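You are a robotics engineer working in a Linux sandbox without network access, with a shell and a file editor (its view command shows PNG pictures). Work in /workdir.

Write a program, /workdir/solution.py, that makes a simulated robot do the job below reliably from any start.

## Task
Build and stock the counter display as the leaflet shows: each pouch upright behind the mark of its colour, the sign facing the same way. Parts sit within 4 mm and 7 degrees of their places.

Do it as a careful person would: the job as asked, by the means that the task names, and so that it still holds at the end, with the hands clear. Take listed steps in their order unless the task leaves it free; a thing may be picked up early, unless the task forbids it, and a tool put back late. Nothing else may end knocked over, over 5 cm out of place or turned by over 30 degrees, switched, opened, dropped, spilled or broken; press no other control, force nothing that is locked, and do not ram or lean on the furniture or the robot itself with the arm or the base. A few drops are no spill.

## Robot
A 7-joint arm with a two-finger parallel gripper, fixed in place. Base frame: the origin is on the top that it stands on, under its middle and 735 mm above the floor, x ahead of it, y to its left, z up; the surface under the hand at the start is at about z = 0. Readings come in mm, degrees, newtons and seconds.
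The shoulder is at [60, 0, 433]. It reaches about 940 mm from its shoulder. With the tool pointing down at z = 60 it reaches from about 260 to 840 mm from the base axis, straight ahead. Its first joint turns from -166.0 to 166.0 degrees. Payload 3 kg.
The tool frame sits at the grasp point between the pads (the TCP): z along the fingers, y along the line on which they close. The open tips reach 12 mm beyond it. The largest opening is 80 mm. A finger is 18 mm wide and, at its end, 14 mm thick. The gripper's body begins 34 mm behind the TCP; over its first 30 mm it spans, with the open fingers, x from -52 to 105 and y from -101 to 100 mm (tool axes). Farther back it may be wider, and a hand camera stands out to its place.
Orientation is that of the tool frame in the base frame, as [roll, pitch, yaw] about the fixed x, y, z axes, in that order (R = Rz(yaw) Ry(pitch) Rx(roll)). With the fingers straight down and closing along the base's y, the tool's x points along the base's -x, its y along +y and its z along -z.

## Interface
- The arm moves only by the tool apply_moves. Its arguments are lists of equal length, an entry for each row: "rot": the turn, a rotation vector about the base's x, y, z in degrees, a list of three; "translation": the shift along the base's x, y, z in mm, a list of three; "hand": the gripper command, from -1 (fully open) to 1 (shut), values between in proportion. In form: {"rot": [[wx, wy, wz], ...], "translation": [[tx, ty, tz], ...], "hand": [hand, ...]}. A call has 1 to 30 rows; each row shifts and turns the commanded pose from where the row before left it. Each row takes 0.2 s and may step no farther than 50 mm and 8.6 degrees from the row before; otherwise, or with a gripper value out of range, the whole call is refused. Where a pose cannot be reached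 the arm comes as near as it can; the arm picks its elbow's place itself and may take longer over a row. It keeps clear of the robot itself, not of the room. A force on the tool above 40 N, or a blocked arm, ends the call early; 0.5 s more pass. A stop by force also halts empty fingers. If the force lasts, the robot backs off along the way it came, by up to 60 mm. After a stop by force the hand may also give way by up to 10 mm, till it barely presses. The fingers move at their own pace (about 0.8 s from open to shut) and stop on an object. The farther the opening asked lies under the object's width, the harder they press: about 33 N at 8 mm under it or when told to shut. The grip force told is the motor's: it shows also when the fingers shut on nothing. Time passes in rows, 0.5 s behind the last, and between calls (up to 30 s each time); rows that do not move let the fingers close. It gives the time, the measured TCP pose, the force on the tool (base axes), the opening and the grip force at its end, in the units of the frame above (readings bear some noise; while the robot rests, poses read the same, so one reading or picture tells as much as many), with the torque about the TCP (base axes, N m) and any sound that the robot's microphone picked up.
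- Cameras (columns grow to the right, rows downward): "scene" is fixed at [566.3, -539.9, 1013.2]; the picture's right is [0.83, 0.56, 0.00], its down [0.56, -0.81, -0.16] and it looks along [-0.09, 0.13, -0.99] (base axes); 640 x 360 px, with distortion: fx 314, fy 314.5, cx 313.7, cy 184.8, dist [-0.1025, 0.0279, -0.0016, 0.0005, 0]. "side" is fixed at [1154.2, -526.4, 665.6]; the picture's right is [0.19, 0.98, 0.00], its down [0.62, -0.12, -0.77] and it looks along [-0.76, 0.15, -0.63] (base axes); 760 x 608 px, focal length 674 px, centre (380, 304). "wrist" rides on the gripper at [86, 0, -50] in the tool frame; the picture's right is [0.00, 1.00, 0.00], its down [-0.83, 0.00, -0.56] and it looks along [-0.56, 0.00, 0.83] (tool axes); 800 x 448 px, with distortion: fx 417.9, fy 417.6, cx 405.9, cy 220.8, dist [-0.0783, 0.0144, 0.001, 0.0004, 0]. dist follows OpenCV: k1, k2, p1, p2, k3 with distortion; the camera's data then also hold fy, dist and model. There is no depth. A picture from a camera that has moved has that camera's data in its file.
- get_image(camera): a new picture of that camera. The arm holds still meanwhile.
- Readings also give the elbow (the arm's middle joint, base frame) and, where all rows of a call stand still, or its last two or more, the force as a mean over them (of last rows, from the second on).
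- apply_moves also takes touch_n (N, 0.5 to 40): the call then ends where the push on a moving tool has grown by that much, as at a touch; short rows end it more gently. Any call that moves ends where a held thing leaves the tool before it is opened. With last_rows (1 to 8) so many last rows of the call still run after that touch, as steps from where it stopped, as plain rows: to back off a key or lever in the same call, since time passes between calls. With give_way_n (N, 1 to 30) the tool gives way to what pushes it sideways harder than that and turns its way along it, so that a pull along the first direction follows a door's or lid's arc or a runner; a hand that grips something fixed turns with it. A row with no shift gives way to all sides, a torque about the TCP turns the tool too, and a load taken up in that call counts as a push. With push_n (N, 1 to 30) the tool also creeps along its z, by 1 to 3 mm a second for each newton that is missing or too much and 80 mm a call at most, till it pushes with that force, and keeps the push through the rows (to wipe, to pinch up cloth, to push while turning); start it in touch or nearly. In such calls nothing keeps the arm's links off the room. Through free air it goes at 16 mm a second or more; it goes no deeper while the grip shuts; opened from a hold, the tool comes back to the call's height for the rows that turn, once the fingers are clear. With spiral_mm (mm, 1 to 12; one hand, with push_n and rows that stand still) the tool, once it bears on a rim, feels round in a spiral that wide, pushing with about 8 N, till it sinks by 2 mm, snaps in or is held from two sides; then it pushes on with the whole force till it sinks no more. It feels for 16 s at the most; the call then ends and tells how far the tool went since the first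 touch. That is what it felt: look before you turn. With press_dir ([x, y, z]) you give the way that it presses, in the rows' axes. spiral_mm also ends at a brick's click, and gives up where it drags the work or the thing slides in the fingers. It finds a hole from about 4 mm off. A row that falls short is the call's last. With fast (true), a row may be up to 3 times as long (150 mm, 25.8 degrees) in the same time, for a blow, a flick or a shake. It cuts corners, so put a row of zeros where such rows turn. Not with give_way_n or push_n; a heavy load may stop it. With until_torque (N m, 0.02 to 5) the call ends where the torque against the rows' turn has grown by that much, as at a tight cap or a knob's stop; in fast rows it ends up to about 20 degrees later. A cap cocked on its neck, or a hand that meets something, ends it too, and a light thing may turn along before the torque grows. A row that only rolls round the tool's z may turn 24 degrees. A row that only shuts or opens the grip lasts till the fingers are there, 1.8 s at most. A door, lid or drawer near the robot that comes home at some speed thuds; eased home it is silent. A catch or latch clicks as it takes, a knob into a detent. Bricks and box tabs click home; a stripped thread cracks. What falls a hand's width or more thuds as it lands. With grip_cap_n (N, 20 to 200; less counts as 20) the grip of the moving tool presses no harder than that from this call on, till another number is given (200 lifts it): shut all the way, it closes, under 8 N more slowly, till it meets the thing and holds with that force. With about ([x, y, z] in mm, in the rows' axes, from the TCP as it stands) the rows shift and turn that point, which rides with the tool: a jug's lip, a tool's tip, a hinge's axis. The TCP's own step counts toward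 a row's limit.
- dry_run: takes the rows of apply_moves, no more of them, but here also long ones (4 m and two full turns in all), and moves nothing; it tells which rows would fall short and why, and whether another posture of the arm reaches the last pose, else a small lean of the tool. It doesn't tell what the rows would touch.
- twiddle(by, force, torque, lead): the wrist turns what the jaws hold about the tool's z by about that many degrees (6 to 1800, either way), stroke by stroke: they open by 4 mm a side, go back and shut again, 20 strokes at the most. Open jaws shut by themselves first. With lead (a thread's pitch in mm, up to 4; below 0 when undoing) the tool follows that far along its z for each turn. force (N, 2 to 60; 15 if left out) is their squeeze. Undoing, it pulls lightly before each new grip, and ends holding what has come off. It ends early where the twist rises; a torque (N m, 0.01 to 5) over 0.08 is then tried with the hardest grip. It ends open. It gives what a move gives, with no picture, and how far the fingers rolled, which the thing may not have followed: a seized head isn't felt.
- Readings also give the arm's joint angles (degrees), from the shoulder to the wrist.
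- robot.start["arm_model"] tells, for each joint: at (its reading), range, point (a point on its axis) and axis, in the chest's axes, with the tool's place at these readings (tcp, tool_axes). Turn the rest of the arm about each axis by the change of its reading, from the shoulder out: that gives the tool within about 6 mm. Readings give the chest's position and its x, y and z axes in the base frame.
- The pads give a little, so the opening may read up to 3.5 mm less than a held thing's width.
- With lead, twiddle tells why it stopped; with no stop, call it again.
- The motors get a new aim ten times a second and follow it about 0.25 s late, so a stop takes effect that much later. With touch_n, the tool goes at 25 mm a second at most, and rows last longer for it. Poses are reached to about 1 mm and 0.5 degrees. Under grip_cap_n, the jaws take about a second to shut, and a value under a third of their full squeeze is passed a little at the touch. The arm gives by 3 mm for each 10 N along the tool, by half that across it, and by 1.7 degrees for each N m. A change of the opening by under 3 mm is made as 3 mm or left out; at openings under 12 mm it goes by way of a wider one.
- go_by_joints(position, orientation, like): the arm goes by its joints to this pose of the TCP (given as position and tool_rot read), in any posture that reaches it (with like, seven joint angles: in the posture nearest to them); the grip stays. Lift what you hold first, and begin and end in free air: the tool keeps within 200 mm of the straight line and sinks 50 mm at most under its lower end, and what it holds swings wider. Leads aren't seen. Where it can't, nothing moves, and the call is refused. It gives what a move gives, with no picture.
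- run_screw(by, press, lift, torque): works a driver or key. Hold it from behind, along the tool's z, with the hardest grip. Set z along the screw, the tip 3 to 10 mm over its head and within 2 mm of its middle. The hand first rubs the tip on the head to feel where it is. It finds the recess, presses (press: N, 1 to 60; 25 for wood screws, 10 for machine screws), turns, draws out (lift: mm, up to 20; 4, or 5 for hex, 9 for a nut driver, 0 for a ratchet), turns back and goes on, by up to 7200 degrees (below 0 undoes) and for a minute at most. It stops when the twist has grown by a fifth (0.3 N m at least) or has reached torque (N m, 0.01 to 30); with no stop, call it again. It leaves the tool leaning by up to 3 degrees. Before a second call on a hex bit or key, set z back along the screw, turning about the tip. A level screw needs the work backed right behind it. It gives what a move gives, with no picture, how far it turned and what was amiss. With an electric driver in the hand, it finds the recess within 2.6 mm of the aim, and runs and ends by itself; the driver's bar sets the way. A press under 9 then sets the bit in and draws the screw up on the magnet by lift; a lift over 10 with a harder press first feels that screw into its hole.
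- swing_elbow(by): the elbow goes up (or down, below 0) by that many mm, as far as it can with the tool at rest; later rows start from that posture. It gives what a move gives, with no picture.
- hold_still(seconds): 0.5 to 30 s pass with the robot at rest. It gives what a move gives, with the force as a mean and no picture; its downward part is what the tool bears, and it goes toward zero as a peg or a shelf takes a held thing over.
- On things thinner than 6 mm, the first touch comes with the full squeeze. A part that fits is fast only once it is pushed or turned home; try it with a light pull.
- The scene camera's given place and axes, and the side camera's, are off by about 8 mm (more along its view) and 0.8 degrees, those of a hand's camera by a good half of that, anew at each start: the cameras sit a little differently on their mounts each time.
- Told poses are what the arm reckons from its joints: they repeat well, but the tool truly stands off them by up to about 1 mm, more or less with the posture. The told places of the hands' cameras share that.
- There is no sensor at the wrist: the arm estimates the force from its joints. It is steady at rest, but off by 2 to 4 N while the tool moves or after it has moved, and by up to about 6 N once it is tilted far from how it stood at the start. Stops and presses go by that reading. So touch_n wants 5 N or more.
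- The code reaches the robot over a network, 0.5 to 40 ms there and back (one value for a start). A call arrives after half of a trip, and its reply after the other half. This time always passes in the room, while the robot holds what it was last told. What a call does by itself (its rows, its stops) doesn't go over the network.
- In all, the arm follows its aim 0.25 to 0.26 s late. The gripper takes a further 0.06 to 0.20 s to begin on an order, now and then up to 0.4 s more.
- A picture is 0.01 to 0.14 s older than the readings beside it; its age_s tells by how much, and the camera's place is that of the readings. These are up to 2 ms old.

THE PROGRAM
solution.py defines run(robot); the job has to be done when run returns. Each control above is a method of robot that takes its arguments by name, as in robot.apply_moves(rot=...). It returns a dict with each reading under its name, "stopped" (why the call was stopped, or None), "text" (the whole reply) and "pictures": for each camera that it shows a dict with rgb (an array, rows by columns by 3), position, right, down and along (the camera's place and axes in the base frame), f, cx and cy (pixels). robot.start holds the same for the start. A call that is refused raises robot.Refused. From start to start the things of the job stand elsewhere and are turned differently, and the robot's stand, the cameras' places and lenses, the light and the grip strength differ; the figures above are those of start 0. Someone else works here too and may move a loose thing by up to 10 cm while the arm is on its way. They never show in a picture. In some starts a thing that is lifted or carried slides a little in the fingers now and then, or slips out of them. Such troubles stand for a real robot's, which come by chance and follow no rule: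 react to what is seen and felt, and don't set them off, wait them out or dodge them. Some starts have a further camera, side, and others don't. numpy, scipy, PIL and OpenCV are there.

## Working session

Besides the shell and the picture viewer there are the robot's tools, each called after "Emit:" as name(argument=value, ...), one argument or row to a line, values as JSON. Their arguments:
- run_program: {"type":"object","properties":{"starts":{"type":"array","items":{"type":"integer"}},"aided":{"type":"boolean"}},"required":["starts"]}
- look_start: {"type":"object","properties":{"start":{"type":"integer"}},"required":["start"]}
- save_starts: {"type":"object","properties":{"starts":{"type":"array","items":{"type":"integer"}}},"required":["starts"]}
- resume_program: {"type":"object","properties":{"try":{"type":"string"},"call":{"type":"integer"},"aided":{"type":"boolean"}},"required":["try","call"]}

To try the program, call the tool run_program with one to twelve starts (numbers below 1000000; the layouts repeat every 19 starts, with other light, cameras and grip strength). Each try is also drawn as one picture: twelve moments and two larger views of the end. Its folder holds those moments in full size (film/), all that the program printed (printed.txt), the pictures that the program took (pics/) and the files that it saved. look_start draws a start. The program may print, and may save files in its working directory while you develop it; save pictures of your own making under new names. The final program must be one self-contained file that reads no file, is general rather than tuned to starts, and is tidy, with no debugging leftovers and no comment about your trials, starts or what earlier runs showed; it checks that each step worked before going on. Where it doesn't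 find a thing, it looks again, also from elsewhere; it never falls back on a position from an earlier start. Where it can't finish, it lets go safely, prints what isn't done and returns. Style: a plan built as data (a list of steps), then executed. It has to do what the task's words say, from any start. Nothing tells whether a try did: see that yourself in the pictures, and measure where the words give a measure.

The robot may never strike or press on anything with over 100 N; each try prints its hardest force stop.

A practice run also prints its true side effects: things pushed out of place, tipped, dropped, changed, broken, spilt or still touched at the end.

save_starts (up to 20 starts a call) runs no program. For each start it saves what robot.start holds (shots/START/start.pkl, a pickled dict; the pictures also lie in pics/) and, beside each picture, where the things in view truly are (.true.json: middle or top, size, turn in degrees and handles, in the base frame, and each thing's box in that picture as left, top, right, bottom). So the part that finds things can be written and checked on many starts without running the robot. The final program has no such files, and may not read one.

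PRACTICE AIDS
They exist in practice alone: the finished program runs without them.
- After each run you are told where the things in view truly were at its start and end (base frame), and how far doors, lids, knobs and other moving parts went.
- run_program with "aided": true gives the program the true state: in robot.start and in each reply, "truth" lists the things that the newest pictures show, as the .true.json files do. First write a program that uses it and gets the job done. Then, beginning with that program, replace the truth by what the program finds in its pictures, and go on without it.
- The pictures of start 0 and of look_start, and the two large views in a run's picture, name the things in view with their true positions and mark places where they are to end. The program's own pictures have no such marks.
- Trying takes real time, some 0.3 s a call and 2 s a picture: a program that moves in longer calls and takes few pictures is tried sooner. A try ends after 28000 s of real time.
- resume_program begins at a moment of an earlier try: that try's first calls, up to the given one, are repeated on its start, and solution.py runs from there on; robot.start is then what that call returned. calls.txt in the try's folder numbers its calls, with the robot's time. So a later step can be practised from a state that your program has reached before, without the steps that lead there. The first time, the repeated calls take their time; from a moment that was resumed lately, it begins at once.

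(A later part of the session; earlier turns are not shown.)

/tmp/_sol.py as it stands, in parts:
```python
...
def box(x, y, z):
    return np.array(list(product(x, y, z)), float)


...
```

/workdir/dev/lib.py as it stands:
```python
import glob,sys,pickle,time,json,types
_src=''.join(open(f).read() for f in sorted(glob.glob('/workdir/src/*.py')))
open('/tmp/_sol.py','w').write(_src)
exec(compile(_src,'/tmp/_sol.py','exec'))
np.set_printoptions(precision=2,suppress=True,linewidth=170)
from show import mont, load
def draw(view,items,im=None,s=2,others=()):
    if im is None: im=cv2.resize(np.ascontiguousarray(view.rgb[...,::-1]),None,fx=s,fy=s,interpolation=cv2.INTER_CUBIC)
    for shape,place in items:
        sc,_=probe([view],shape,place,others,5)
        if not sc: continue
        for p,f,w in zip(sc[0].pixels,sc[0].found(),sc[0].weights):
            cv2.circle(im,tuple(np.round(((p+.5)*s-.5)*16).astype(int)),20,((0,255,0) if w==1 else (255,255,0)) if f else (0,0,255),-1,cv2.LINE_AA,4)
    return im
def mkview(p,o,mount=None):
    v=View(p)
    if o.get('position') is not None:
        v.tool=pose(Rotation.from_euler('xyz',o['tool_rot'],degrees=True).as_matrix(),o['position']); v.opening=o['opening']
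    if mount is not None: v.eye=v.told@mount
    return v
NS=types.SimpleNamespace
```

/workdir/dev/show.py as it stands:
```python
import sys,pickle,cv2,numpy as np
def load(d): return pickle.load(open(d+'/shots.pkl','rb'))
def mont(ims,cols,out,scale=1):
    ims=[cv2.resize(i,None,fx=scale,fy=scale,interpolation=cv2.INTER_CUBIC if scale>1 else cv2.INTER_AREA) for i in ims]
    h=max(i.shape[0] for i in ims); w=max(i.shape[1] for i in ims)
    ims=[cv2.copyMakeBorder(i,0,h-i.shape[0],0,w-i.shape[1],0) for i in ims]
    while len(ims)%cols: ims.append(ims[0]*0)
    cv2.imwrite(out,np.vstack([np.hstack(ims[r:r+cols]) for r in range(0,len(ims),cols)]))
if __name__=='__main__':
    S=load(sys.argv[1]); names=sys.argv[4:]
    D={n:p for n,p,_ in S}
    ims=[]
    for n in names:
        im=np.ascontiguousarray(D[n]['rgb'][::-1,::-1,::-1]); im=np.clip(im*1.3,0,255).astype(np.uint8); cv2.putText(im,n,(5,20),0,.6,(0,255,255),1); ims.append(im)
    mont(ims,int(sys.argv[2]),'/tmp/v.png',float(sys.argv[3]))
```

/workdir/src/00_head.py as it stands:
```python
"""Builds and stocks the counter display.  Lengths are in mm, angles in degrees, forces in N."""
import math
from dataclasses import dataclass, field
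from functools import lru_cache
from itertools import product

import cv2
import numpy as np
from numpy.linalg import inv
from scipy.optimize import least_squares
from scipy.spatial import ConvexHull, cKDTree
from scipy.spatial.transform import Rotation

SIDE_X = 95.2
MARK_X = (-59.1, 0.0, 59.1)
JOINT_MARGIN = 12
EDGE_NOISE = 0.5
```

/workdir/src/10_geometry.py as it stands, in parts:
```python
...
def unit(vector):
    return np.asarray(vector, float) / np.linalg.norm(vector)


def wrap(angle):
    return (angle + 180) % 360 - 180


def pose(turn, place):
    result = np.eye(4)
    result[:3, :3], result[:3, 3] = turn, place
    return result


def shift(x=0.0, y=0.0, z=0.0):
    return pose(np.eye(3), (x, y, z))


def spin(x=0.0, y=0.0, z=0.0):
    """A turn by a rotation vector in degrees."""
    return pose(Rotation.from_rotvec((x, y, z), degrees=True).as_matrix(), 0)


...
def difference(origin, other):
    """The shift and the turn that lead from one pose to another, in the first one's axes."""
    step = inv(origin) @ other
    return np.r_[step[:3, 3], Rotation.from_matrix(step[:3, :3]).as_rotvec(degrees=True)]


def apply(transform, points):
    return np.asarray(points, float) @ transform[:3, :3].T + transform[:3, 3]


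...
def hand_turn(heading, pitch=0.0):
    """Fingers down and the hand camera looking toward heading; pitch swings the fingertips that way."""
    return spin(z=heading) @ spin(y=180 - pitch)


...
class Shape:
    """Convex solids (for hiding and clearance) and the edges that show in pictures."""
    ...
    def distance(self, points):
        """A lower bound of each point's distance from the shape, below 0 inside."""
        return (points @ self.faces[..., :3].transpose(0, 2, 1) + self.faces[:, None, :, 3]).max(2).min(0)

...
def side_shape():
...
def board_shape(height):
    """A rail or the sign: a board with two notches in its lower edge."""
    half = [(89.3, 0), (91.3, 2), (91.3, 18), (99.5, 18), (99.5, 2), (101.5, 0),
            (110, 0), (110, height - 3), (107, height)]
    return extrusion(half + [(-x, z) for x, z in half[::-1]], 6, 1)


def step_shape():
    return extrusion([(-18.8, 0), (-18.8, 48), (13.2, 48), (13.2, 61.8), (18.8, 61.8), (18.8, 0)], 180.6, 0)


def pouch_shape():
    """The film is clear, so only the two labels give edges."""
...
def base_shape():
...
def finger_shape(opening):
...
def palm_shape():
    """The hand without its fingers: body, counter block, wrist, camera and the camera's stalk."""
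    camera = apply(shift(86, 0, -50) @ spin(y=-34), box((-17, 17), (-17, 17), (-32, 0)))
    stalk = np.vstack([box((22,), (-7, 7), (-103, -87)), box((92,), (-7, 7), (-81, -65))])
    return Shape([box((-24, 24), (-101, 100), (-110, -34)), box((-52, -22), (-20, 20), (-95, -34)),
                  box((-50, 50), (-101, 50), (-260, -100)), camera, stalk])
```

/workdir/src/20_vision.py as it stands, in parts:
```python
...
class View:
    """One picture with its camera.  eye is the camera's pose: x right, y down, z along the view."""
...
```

View /tmp/v.png

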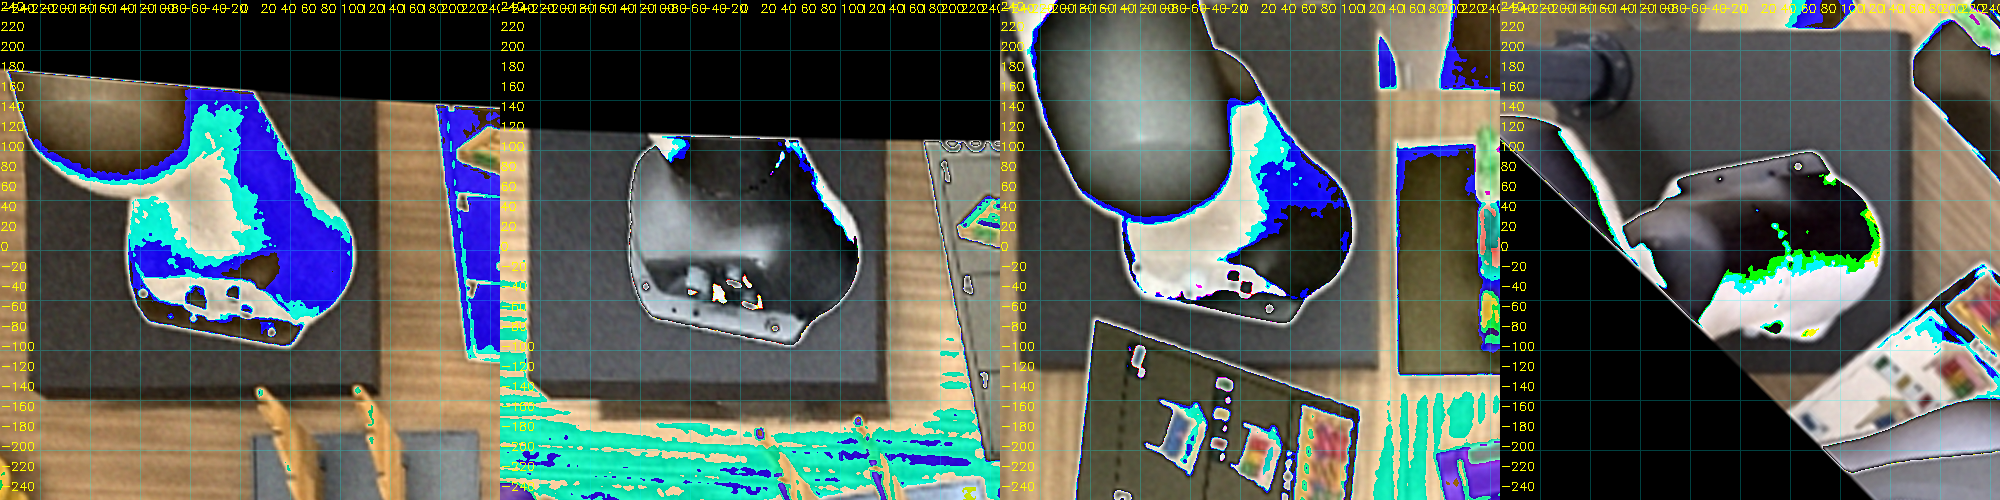

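```bash
cd /workdir; cat > src/30_arm.py <<'E'


# ---------------------------------------------------------------- the arm

class Trouble(Exception):
    """Something went otherwise than planned; the step is begun anew."""


class Kinematics:
    """The arm's chain, for choosing postures with the elbow up and the joints off their stops."""

    def __init__(self, start):
        model = start['arm_model']
        axes, origin = np.array(start['chest axes'], float).T, np.array(start['chest position'], float)
        self.at = np.array(model['at'], float)
        self.low, self.high = np.array(model['range'], float).T
        self.points = np.array(model['point']) @ axes.T + origin
        self.axes = np.array([unit(axes @ axis) for axis in model['axis']])
        self.tool = pose(axes @ np.array(model['tool_axes']).T, axes @ model['tcp'] + origin)
        self.shoulder = self.points[0]

    def bearing(self, places):
        away = np.asarray(places)[..., :2] - self.shoulder[:2]
        return np.degrees(np.arctan2(away[..., 1], away[..., 0]))

    def forward(self, joints):
        """Tool poses, and each joint's point and axis, for rows of joint angles."""
        chain = np.tile(np.eye(4), (len(joints), 1, 1))
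        points, axes = [], []
        for point, axis, angle in zip(self.points, self.axes, np.radians(joints - self.at).T):
            points.append(chain[:, :3, :3] @ point + chain[:, :3, 3])
            axes.append(chain[:, :3, :3] @ axis)
            twist = np.zeros((4, 4))
            twist[:3, :3], twist[:3, 3] = np.cross(np.eye(3), axis), np.cross(point, axis)
            chain = chain @ (np.eye(4) + np.multiply.outer(np.sin(angle), twist)
                             + np.multiply.outer(1 - np.cos(angle), twist @ twist))
        return chain @ self.tool, np.stack(points, 1), np.stack(axes, 1)

    def solve(self, poses, seeds=None):
        """Joint angles for each tool pose, and how strained each posture is (inf if out of reach)."""
        poses = np.asarray(poses)
        if seeds is not None:
            return self.descend(poses, np.array(seeds, float))
        bearing = self.bearing(poses[:, :3, 3])
        heading = np.degrees(np.arctan2(poses[:, 1, 1], poses[:, 0, 1])) - 90
        middle = (self.low[6] + self.high[6]) / 2
        seeds = np.tile([0., 25, 0, 115, 0, 40, 0], (len(poses), 1))
        seeds[:, 0], seeds[:, 6] = bearing, middle + wrap(bearing - heading - middle)
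        joints, strain = self.descend(poses, seeds.copy())
        hard = np.flatnonzero((strain > 5) & (joints[:, 3] > 100))
        for swing in (-30, 30) if len(hard) else ():
            other, other_strain = self.descend(poses[hard], seeds[hard] + [-swing, 0, swing, 0, 0, 0, 0])
            better = other_strain < strain[hard]
            joints[hard[better]], strain[hard[better]] = other[better], other_strain[better]
        return joints, strain

    def descend(self, poses, joints):
        upright = np.array([0, 0, 1, 0, 0, 0, 0])
        margin = np.array([12, 12, 12, 6, 12, 8, 14])
        for count in range(28):
            tools, points, axes = self.forward(joints)
            turn = Rotation.from_matrix(poses[:, :3, :3] @ tools[:, :3, :3].transpose(0, 2, 1)).as_rotvec()
            error = np.hstack([poses[:, :3, 3] - tools[:, :3, 3], 300 * turn])
            jacobian = np.radians(np.concatenate([np.cross(axes, tools[:, None, :3, 3] - points), 300 * axes], 2))
            over = joints - np.clip(joints, self.low + margin, self.high - margin)
            ease = 0.01 if count < 23 else 0.0
            damping = 0.02 + ease * (60 * (over != 0) + upright)
            normal = jacobian @ jacobian.transpose(0, 2, 1) + damping[:, :, None] * np.eye(7)
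            pull = (jacobian @ error[:, :, None])[:, :, 0] - ease * (60 * over + upright * joints)
            step = np.linalg.solve(normal, pull[:, :, None])[:, :, 0]
            joints += step * np.minimum(1, 20 / (np.abs(step).max(1, keepdims=True) + 1e-9))
        slack = np.minimum(joints - self.low, self.high - joints)
        out = np.radians(self.bearing(poses[:, :3, 3]))
        elbow = points[:, 3] - self.shoulder
        aside = np.abs(elbow[:, 1] * np.cos(out) - elbow[:, 0] * np.sin(out))
        behind = np.maximum(0, -elbow[:, 0] * np.cos(out) - elbow[:, 1] * np.sin(out))
        strain = (aside / 80) ** 2 + (behind / 70) ** 2 + (np.maximum(0, 55 - joints[:, 3]) / 10) ** 2
        strain += 6 * (np.maximum(0, 1 - slack / (2 * margin)) ** 2).sum(1)
        reached = (np.linalg.norm(error, axis=1) < 0.5) & (slack.min(1) > 1.5) & (joints[:, 3] > 32)
        return joints, np.where(reached & (aside < 160) & (behind < 130), strain, np.inf)


def between(start, end, share):
    turn = Rotation.from_matrix(end[:3, :3] @ start[:3, :3].T).as_rotvec() * share
    return pose(Rotation.from_rotvec(turn).as_matrix() @ start[:3, :3], start[:3, 3] + share * (end - start)[:3, 3])


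def gap(start, end):
    """The distance and the angle between two poses."""
    step = difference(start, end)
    return np.linalg.norm(step[:3]), np.linalg.norm(step[3:])


class Arm:
    """The robot's controls, with the commanded pose (aim) and the measured one (tool) kept up to date."""

    def __init__(self, robot):
        self.robot = robot
        self.kinematics = Kinematics(robot.start)
        self.note(robot.start)
        self.aim = self.tool
        self.asked_opening = min(self.opening, 80.0)
        self.told_mount = inv(self.tool) @ View(robot.start['pictures']['wrist']).told
        self.mount = np.eye(4)

    def note(self, reading):
        self.reading = reading
        self.tool = pose(Rotation.from_euler('xyz', reading['tool_rot'], degrees=True).as_matrix(), reading['position'])
        self.joints = np.array(reading['joint angles'], float)
        self.opening = reading['opening']
        if reading['stopped']:
            self.aim = self.tool
        return reading['stopped']

    def glide(self, goal, pace=30.0, **options):
        """A straight move at pace mm a row.  Returns why it was stopped, or None."""
        length, angle = gap(self.aim, goal)
        rows = max(1, math.ceil(length / pace), math.ceil(angle / min(8.0, pace / 2)))
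        turn = Rotation.from_matrix(goal[:3, :3] @ self.aim[:3, :3].T).as_rotvec(degrees=True) / rows
        step = (goal - self.aim)[:3, 3] / rows
        self.aim = goal
        for done in range(0, rows, 30):
            count = min(30, rows - done)
            reading = self.robot.apply_moves(rot=[turn.tolist()] * count, translation=[step.tolist()] * count,
                                             hand=[1 - self.asked_opening / 40] * count, **options)
            if self.note(reading):
                return reading['stopped']
        return None

    def swing(self, goal, joints):
        """A move by joints to a chosen posture.  Returns why it was stopped or refused, or None."""
        angles = Rotation.from_matrix(goal[:3, :3]).as_euler('xyz', degrees=True)
        try:
            reading = self.robot.go_by_joints(position=goal[:3, 3].tolist(), orientation=angles.tolist(),
                                              like=joints.tolist())
        except self.robot.Refused as refusal:
            return str(refusal)
        self.aim = goal
        return self.note(reading)

    def trim(self, goal, within=0.2):
        """Takes out what is left between the measured pose and the goal."""
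        for _ in range(3):
            length, angle = gap(self.tool, goal)
            if length < within and angle < 0.15 or length > 4 or self.glide(goal @ inv(self.tool) @ self.aim):
                break

    def grip(self, opening):
        self.asked_opening = float(opening)
        return self.glide(self.aim)

    def rest(self, seconds=0.5):
        self.note(self.robot.hold_still(seconds=seconds))

    def look(self):
        """A picture from the hand camera, taken at rest."""
        self.rest()
        view = View(self.robot.get_image(camera='wrist')['pictures']['wrist'])
        view.eye = view.told @ self.mount
        view.tool, view.opening = view.told @ inv(self.told_mount), self.opening
        return view

    def overview(self):
        return View(self.robot.get_image(camera='scene')['pictures']['scene'])
E
sed -i '/^JOINT_MARGIN/d' src/00_head.py
cat > src/25_kinds.py <<'E'


# ---------------------------------------------------------------- the kit and the plan

@dataclass(frozen=True, eq=False)
class Kind:
    name: str
    shape: Shape
    width: float = 6.0          # between the pads
    heading: float = 0.0        # of the hand, in the part's frame, for pads flat on its faces
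    holds: tuple = ()           # places along the part where it may be held, the best first
    depth: float = 0.0          # how far under the upper edge the TCP should go
    reversible: bool = False    # it may go in either way round
    leans: tuple = (0,)         # it yields to pads that lean by so much
    free: float = 20.0          # the lift that frees it from its holder


BASE = Kind('base', base_shape())
SIDE = Kind('side', side_shape(), heading=90, holds=(42, 34, 24, 12, 4), depth=22, free=22)
STEP = Kind('step block', step_shape(), width=37.6, holds=(0, 8, -8, 16, -16, 24, -24, 32, -32), depth=26, free=10)
RAIL = Kind('rail', board_shape(36), holds=(0, 8, -8, 16, -16, 24, -24, 34, -34), depth=12, reversible=True)
SIGN = Kind('sign', board_shape(68), holds=(0, 8, -8, 16, -16, 24, -24), depth=18)
POUCH = Kind('pouch', pouch_shape(), width=0.8, holds=(0, 6, -6, 12, -12), depth=-1, reversible=True,
             leans=(0, 5, -5, 10, -10), free=24)


@dataclass(frozen=True)
class Step:
    name: str
    kind: Kind
    seat: tuple         # the middle of the part's foot, in the base's frame
    entry: float        # the height over the seat at which the part first comes between others
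    mark: int = None    # the colour mark that a pouch stands behind
    drop: float = 0.0   # a part may be let go this far over its seat


PLAN = [
    Step('left side', SIDE, (-SIDE_X, 0, 6), 18),
    Step('right side', SIDE, (SIDE_X, 0, 6), 18),
    Step('step block', STEP, (0, 8, 16), 122),
    Step('front rail', RAIL, (0, -40, 26), 36),
    Step('middle rail', RAIL, (0, -8, 66), 36),
    Step('back rail', RAIL, (0, 24, 101.2), 73),
    *[Step(f'back {place} pouch', POUCH, (MARK_X[mark], 8, 64), 74, mark)
      for mark, place in enumerate(('left', 'middle', 'right'))],
    *[Step(f'front {place} pouch', POUCH, (MARK_X[mark], -24, 24), 78, mark, drop=6)
      for mark, place in enumerate(('left', 'middle', 'right'))],
    Step('sign', SIGN, (0, 40, 138), 36),
]


@dataclass(eq=False)
class Thing:
    kind: Kind
    pose: np.ndarray
    colour: str = None
    step: Step = None   # the step that has put it into the display

    @property
    def shape(self):
        return self.kind.shape

    @property
    def middle(self):
        return apply(self.pose, self.shape.middle)
E
cat > src/40_planner.py <<'E'


# ---------------------------------------------------------------- grasps and paths

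PALM = palm_shape()
STAND = Shape([box((-225, 155), (-135, 225), (70, 102)), box((-70, 135), (-80, 80), (100, 520))])


def cloud_of(things):
    """Points all over the things and the robot's own stand."""
    return np.vstack([STAND.skin[STAND.skin[:, 0] > -80]] + [apply(thing.pose, thing.shape.skin) for thing in things])


def clearance(shape, place, cloud, enough=40.0):
    """The least distance of a shape from the cloud and the table top, up to enough."""
    low, high = shape.corners.min(0) - enough, shape.corners.max(0) + enough
    corners = apply(place, box(*zip(low, high)))
    cloud = cloud[((cloud > corners.min(0)) & (cloud < corners.max(0))).all(1)]
    local = apply(inv(place), cloud)
    local = local[((local > low) & (local < high)).all(1)]
    return min(enough, apply(place, shape.corners)[:, 2].min(), shape.distance(local).min(initial=enough))


@dataclass
class Grasp:
    grip: np.ndarray            # the tool in the part's frame, once it is held
    lean: float                 # how the pads lean against the part as they shut
    cost: float
    seat: np.ndarray = None     # the part in the base's frame
    drop: float = 0.0

    def pick(self, place):
        return place @ self.grip @ spin(x=self.lean)


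@lru_cache(maxsize=None)
def grasps_of(kind):
    """The ways to hold a part from above, with the pads well on it and the palm clear of it."""
    along = np.array([math.cos(math.radians(kind.heading)), math.sin(math.radians(kind.heading)), 0])
    top = kind.shape.corners[:, 2].max()
    pad = np.array([(x, 0, z) for x in np.linspace(-8, 8, 5) for z in np.linspace(-7, 11.5, 12)])
    grasps = []
    for (rank, hold), flip, pitch in product(enumerate(kind.holds), (0, 180), PITCHES):
        if kind is SIDE:
            column = kind.shape.skin[np.abs(kind.shape.skin @ along - hold) < 6]
            top = column[:, 2].max()
        turn = hand_turn(kind.heading + flip, pitch)
        sag = apply(turn, box((-9, 9), (0,), (12,)))[:, 2].min() + 12
        for lift in np.arange(0, kind.depth + 4, 3):
            grip = shift(*hold * along) @ shift(z=top - kind.depth + lift - (sag if kind is POUCH else 0)) @ turn
            covered = (kind.shape.distance(apply(grip, pad)) < 0.01).mean()
            if covered > 0.33 and PALM.distance(apply(inv(grip), kind.shape.skin)).min() > 4:
                cost = (pitch / 17) ** 2 + 0.08 * rank + 4 * (1 - covered) + 0.06 * lift
                grasps += [Grasp(grip, lean, cost + (lean / 5) ** 2) for lean in kind.leans]
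    return sorted(grasps, key=lambda grasp: grasp.cost)


class Planner:
    def __init__(self, kinematics):
        self.kinematics = kinematics

    def eased(self, tools, leans=(0, -10, 10, -20, 20, -30, 30)):
        """Each pose, leant toward or away from the robot if that eases the arm: poses, joints, strains."""
        tools = np.asarray(tools)
        joints, strain = self.kinematics.solve(tools)
        tools, upright = tools.copy(), tools
        for lean in leans[1:]:
            hard = np.flatnonzero(strain > 2 + abs(lean) / 10)
            if len(hard):
                other = np.array([shift(*tool[:3, 3]) @ spin(z=bearing) @ spin(y=lean) @ spin(z=-bearing)
                                  @ pose(tool[:3, :3], 0) for tool, bearing
                                  in zip(upright[hard], self.kinematics.bearing(upright[hard, :3, 3]))])
                other_joints, other_strain = self.kinematics.solve(other)
                other_strain += abs(lean) / 10
                better = other_strain < strain[hard]
                tools[hard[better]], joints[hard[better]] = other[better], other_joints[better]
                strain[hard[better]] = other_strain[better]
        return tools, joints, strain

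    @staticmethod
    def room(tool, kind, cloud):
        """The hand's clearance as it holds a part or is just open round it."""
        return min(clearance(PALM, tool, cloud, 12), clearance(finger_shape(round(kind.width) + 8), tool, cloud, 12) + 2)

    def seatings(self, grasp, step, base, cloud):
        """The ways to set a part that is held so into its seat without touching the display."""
        for turn in (0, 180) if step.kind.reversible else (0,):
            seat = shift(*step.seat) @ spin(z=turn)
            for drop in np.arange(0, step.drop + 1, 2):
                room = self.room(base @ shift(z=drop) @ seat @ grasp.grip, step.kind, cloud)
                if room > 2:
                    yield replace(grasp, seat=seat, drop=drop, cost=grasp.cost + 0.1 * drop + max(0, 6 - room) / 2)
                    break

    def seating_strain(self, grasps, step, base):
        seated = np.array([base @ grasp.seat @ grasp.grip for grasp in grasps])
        joints, strain = self.kinematics.solve(seated)
        return np.maximum(strain, self.kinematics.solve(shift(z=step.entry + 25) @ seated, joints)[1])

    def choose(self, thing, step, base, others):
        """The best grasp that serves both to take a part and to seat it, or None."""
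        cloud = cloud_of(others)
        grasps = grasps_of(thing.kind)
        picks = np.array([grasp.pick(thing.pose) for grasp in grasps])
        joints, strain = self.kinematics.solve(picks)
        fit = np.flatnonzero(np.isfinite(strain))
        if len(fit):
            freed = self.kinematics.solve(shift(z=thing.kind.free) @ picks[fit], joints[fit])[1]
            strain[fit] = np.maximum(strain[fit], freed)
        ranked = sorted(((grasp.cost + strain[i], i) for i, grasp in enumerate(grasps) if np.isfinite(strain[i])))
        best = None
        for first in range(0, len(ranked), 40):
            if best and ranked[first][0] > best.cost:
                break
            batch = []
            for cost, i in ranked[first:first + 40]:
                room = self.room(picks[i], thing.kind, cloud)
                if room > 2:
                    batch += self.seatings(replace(grasps[i], cost=cost + max(0, 6 - room) / 2), step, base, cloud)
            for grasp, extra in zip(batch, self.seating_strain(batch, step, base) if batch else ()):
                if grasp.cost + extra < (best.cost if best else np.inf):
                    best = replace(grasp, cost=grasp.cost + extra)
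        return best
E
echo "PITCHES = (0, -8, 8, -15, 15, -22, 22, -29, 29, -36, 36, -43, 43)" >> src/00_head.py; sed -i 's/import dataclass, field/import dataclass, field, replace/' src/00_head.py
cat >> dev/lib.py <<'E'
KINDS={'display base':BASE,'display side':SIDE,'blue step block':STEP,'pink rail':RAIL,'yellow sign board':SIGN,'chilli pouch':POUCH,'lime pouch':POUCH,'cheese pouch':POUCH}
COL={'chilli pouch':'red','lime pouch':'green','cheese pouch':'yellow'}
def truth_things(L):
    D={(t['name'],tuple(t['centre'])):t for t in L if t['name'] in KINDS}
    return [Thing(KINDS[t['name']],shift(*t['centre'][:2],t['foot_top_z'][0])@spin(z=t['yaw']),COL.get(t['name'])) for t in D.values()]
def start(s):
    st=pickle.load(open(f'/workdir/shots/{s}/start.pkl','rb'))
    return st,truth_things([t for c in st['pictures'] for t in json.load(open(f'/workdir/shots/{s}/pics/000_{c}.true.json'))['things']])
E
cat > /tmp/f.py <<'E'
import sys; sys.path.insert(0,'/workdir/dev')
from lib import *
t=time.time(); print([len(grasps_of(k)) for k in (SIDE,STEP,RAIL,SIGN,POUCH)],time.time()-t)
for s in eval(sys.argv[1]):
    st,T=start(s); P=Planner(Kinematics(st)); base=[t for t in T if t.kind is BASE][0]; t0=time.time(); out=[]
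    for step in PLAN:
        C=[t for t in T if t.kind is step.kind and not t.step and (step.mark is None or t.colour==['green','yellow','red'][step.mark])]
        G=[(P.choose(t,step,base.pose,[o for o in T if o is not t]),t) for t in C]
        g,t=max(G,key=lambda x:x[0].cost if x[0] else 99) if step.kind is POUCH else min(G,key=lambda x:x[0].cost if x[0] else 99)
        if g:
            z=g.grip[:3,2]; out.append(f"{step.name[0]}{step.kind.name[:2]} c{g.cost:.0f} u{g.grip[0,3]+g.grip[1,3]:.0f} h{g.grip[2,3]:.0f} p{np.degrees(np.arctan2(z[0]+z[1],-z[2])):.0f}"+(f" L{g.lean}" if g.lean else '')+(f" d{g.drop:.0f}" if g.drop else ''))
        else: out.append(step.name+' NONE')
        t.step=step; t.pose=base.pose@shift(*step.seat)
    print(s,round(time.time()-t0),' | '.join(out))
E
python3 /tmp/f.py "range(19)"
```

```text
Still running in the background as job /tmp/bash_jobs.1000/2ad381899573 (pid 1364).
```

```bash
cat /tmp/bash_jobs.1000/2ad381899573/stdout | tail -50; cat /tmp/bash_jobs.1000/2ad381899573/stderr | tail; cat /tmp/bash_jobs.1000/2ad381899573/rc; ps aux | grep python | head
```

```text
[449, 464, 723, 652, 650] 4.885406970977783
0 27 lsi c2 u12 h107 p22 | rsi c4 u4 h94 p29 | step block NONE | fra c0 u16 h27 p0 | mra c3 u0 h39 p0 | bra c3 u0 h39 p0 | bpo c2 u-6 h94 p8 | bpo c3 u-12 h95 p15 | bpo c2 u0 h93 p0 | fpo c5 u6 h94 p8 d6 | fpo c5 u6 h94 p8 d6 | fpo c5 u6 h94 p8 d6 | ssi c0 u0 h50 p0
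1 32 lsi c4 u4 h94 p29 | rsi c4 u4 h94 p29 | step block NONE | fra c0 u16 h27 p0 | mra c3 u0 h39 p0 | bra c3 u0 h39 p0 | bpo c2 u0 h93 p0 | bpo c2 u0 h93 p0 | bpo c2 u0 h93 p0 | fpo c5 u6 h94 p8 d6 | fpo c5 u6 h94 p8 d6 | fpo c5 u6 h94 p8 d6 | ssi c0 u0 h50 p0
2 32 lsi c4 u4 h94 p29 | rsi c5 u42 h146 p0 | step block NONE | fra c0 u16 h27 p0 | mra c3 u0 h39 p0 | bra c3 u0 h39 p0 | bpo c2 u0 h93 p0 | bpo c2 u0 h94 p8 | bpo c2 u0 h93 p0 | fpo c5 u6 h94 p8 d6 | fpo c5 u6 h94 p8 d6 | fpo c5 u6 h94 p8 d6 | ssi c0 u0 h50 p0
3 38 lsi c0 u42 h146 p-0 | rsi c0 u42 h146 p-0 | step block NONE | fra c0 u16 h27 p0 | mra c3 u0 h39 p0 | bra c4 u0 h39 p0 | bpo c3 u0 h95 p-15 | bpo c3 u0 h95 p15 | bpo c3 u0 h95 p15 | fpo c5 u6 h94 p8 d6 | fpo c5 u-6 h94 p-8 d6 | fpo c5 u6 h94 p8 d6 | ssi c0 u0 h50 p-0
4 38 lsi c0 u42 h146 p-0 | rsi c0 u42 h146 p-0 | step block NONE | fra c0 u16 h27 p0 | mra c3 u0 h39 p0 | bra c3 u0 h39 p0 | bpo c2 u0 h93 p0 | bpo c2 u0 h93 p0 | bpo c2 u0 h93 p0 | fpo c5 u6 h94 p8 d6 | fpo c5 u6 h94 p8 d6 | fpo c5 u6 h94 p8 d6 | ssi c0 u0 h50 p0
5 36 lsi c1 u42 h146 p-15 | rsi c1 u42 h146 p-15 | step block NONE | fra c0 u16 h27 p-0 | mra c3 u0 h39 p0 | bra c4 u0 h39 p0 | bpo c3 u0 h95 p15 | bpo c2 u0 h93 p-0 | bpo c2 u0 h94 p8 | fpo c5 u6 h94 p8 d6 | fpo c5 u6 h94 p8 d6 | fpo c5 u6 h94 p8 d6 | ssi c0 u0 h50 p0
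6 34 lsi c2 u12 h107 p22 | rsi c3 u4 h94 p22 | step block NONE | fra c0 u16 h27 p-0 | mra c3 u0 h39 p-0 | bra c3 u0 h39 p-0 | bpo c2 u0 h93 p0 | bpo c2 u0 h93 p0 | bpo c2 u0 h93 p0 | fpo c5 u6 h94 p8 d6 | fpo c5 u6 h94 p8 d6 | fpo c5 u6 h94 p8 d6 | ssi c0 u0 h50 p-0
7 30 lsi c3 u12 h107 p22 | rsi c5 u4 h94 p29 | step block NONE | fra c0 u16 h27 p0 | mra c3 u0 h39 p0 | bra c3 u0 h39 p0 | bpo c3 u-12 h94 p8 | bpo c6 u-12 h95 p22 L5 | bpo c2 u0 h93 p0 | fpo c6 u6 h94 p8 d6 | fpo c5 u6 h94 p8 d6 | fpo c5 u6 h94 p8 d6 | ssi c0 u0 h50 p0
8 31 lsi c3 u42 h146 p0 | rsi c3 u4 h94 p22 | step block NONE | fra c0 u16 h27 p0 | mra c3 u0 h39 p0 | bra c3 u0 h39 p0 | bpo c2 u-6 h93 p0 | bpo c3 u6 h95 p-15 | bpo c2 u0 h93 p0 | fpo c5 u6 h94 p8 d6 | fpo c5 u6 h94 p8 d6 | fpo c5 u6 h94 p8 d6 | ssi c0 u0 h50 p0
9 29 lsi c2 u12 h107 p22 | rsi c3 u4 h94 p22 | step block NONE | fra c0 u16 h27 p0 | mra c3 u0 h39 p0 | bra c3 u0 h39 p0 | bpo c2 u-6 h94 p8 | bpo c4 u-6 h95 p22 | bpo c2 u0 h93 p0 | fpo c5 u6 h94 p8 d6 | fpo c5 u6 h94 p8 d6 | fpo c5 u6 h94 p8 d6 | ssi c0 u0 h50 p0
10 30 lsi c2 u12 h107 p22 | rsi c2 u4 h94 p22 | step block NONE | fra c0 u16 h27 p0 | mra c3 u0 h39 p0 | bra c3 u0 h39 p0 | bpo c2 u0 h94 p8 | bpo c4 u-12 h95 p15 | bpo c2 u0 h93 p0 | fpo c5 u6 h94 p8 d6 | fpo c5 u6 h94 p8 d6 | fpo c5 u6 h94 p8 d6 | ssi c0 u0 h50 p0
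11 54 lsi c0 u42 h146 p-0 | rsi c0 u42 h146 p-0 | step block NONE | fra c1 u16 h27 p0 | mra c3 u0 h39 p-0 | bra c3 u0 h39 p-0 | bpo c5 u6 h95 p15 | bpo c5 u-12 h95 p-15 | bpo c5 u0 h94 p8 | fpo c7 u-6 h94 p-8 L-5 d6 | fpo c7 u-6 h94 p-8 L-5 d6 | fpo c9 u6 h94 p8 L5 d6 | ssi c0 u0 h50 p-0
12 30 lsi c3 u12 h107 p22 | rsi c3 u4 h94 p22 | step block NONE | fra c1 u24 h27 p0 | mra c3 u0 h39 p0 | bra c3 u0 h39 p0 | bpo c2 u0 h93 p0 | bpo c3 u-12 h94 p8 | bpo c2 u0 h93 p0 | fpo c5 u6 h94 p8 d6 | fpo c5 u6 h94 p8 d6 | fpo c5 u6 h94 p8 d6 | ssi c0 u0 h50 p0
13 30 lsi c2 u12 h107 p22 | rsi c2 u4 h94 p22 | step block NONE | fra c0 u16 h27 p0 | mra c3 u0 h39 p0 | bra c3 u0 h39 p0 | bpo c3 u-12 h95 p15 | bpo c8 u-12 h95 p22 L5 | bpo c2 u12 h93 p0 | fpo c5 u6 h94 p8 d6 | fpo c5 u6 h94 p8 d6 | fpo c5 u6 h94 p8 d6 | ssi c0 u0 h50 p0
14 29 lsi c2 u12 h107 p22 | rsi c2 u4 h94 p22 | step block NONE | fra c1 u34 h27 p0 | mra c3 u0 h39 p0 | bra c3 u0 h39 p0 | bpo c2 u-6 h94 p8 | bpo c4 u-12 h95 p22 | bpo c2 u0 h93 p0 | fpo c5 u6 h94 p8 d6 | fpo c5 u6 h94 p8 d6 | fpo c5 u6 h94 p8 d6 | ssi c0 u0 h50 p0
15 37 lsi c0 u42 h146 p-0 | rsi c0 u42 h146 p-0 | step block NONE | fra c0 u16 h27 p-0 | mra c3 u0 h39 p-0 | bra c4 u0 h39 p-0 | bpo c3 u0 h95 p15 | bpo c3 u0 h95 p-15 | bpo c3 u0 h95 p-15 | fpo c5 u6 h94 p8 d6 | fpo c5 u-6 h94 p-8 d6 | fpo c5 u6 h94 p8 d6 | ssi c0 u0 h50 p-0
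16 33 lsi c2 u12 h107 p22 | rsi c2 u4 h94 p22 | step block NONE | fra c0 u16 h27 p-0 | mra c3 u0 h39 p-0 | bra c3 u0 h39 p-0 | bpo c2 u0 h93 p0 | bpo c2 u-6 h93 p0 | bpo c2 u12 h93 p0 | fpo c5 u6 h94 p8 d6 | fpo c5 u6 h94 p8 d6 | fpo c5 u6 h94 p8 d6 | ssi c0 u0 h50 p-0
17 36 lsi c0 u42 h146 p-0 | rsi c0 u42 h146 p-0 | step block NONE | fra c1 u24 h27 p-0 | mra c3 u0 h39 p-0 | bra c3 u0 h39 p-0 | bpo c3 u0 h95 p15 | bpo c3 u0 h95 p-15 | bpo c4 u0 h95 p15 | fpo c5 u-6 h94 p-8 d6 | fpo c5 u-6 h94 p-8 d6 | fpo c5 u6 h94 p8 d6 | ssi c0 u0 h50 p-0
18 33 lsi c3 u12 h107 p22 | rsi c2 u4 h94 p22 | step block NONE | fra c0 u16 h27 p0 | mra c3 u0 h39 p0 | bra c3 u0 h39 p0 | bpo c2 u0 h94 p8 | bpo c5 u-12 h95 p22 | bpo c2 u0 h93 p0 | fpo c5 u6 h94 p8 d6 | fpo c5 u6 h94 p8 d6 | fpo c5 u6 h94 p8 d6 | ssi c0 u0 h50 p0
0
agent     1511  0.0  0.0   4320  2604 ?        S    13:16   0:00 grep python
```

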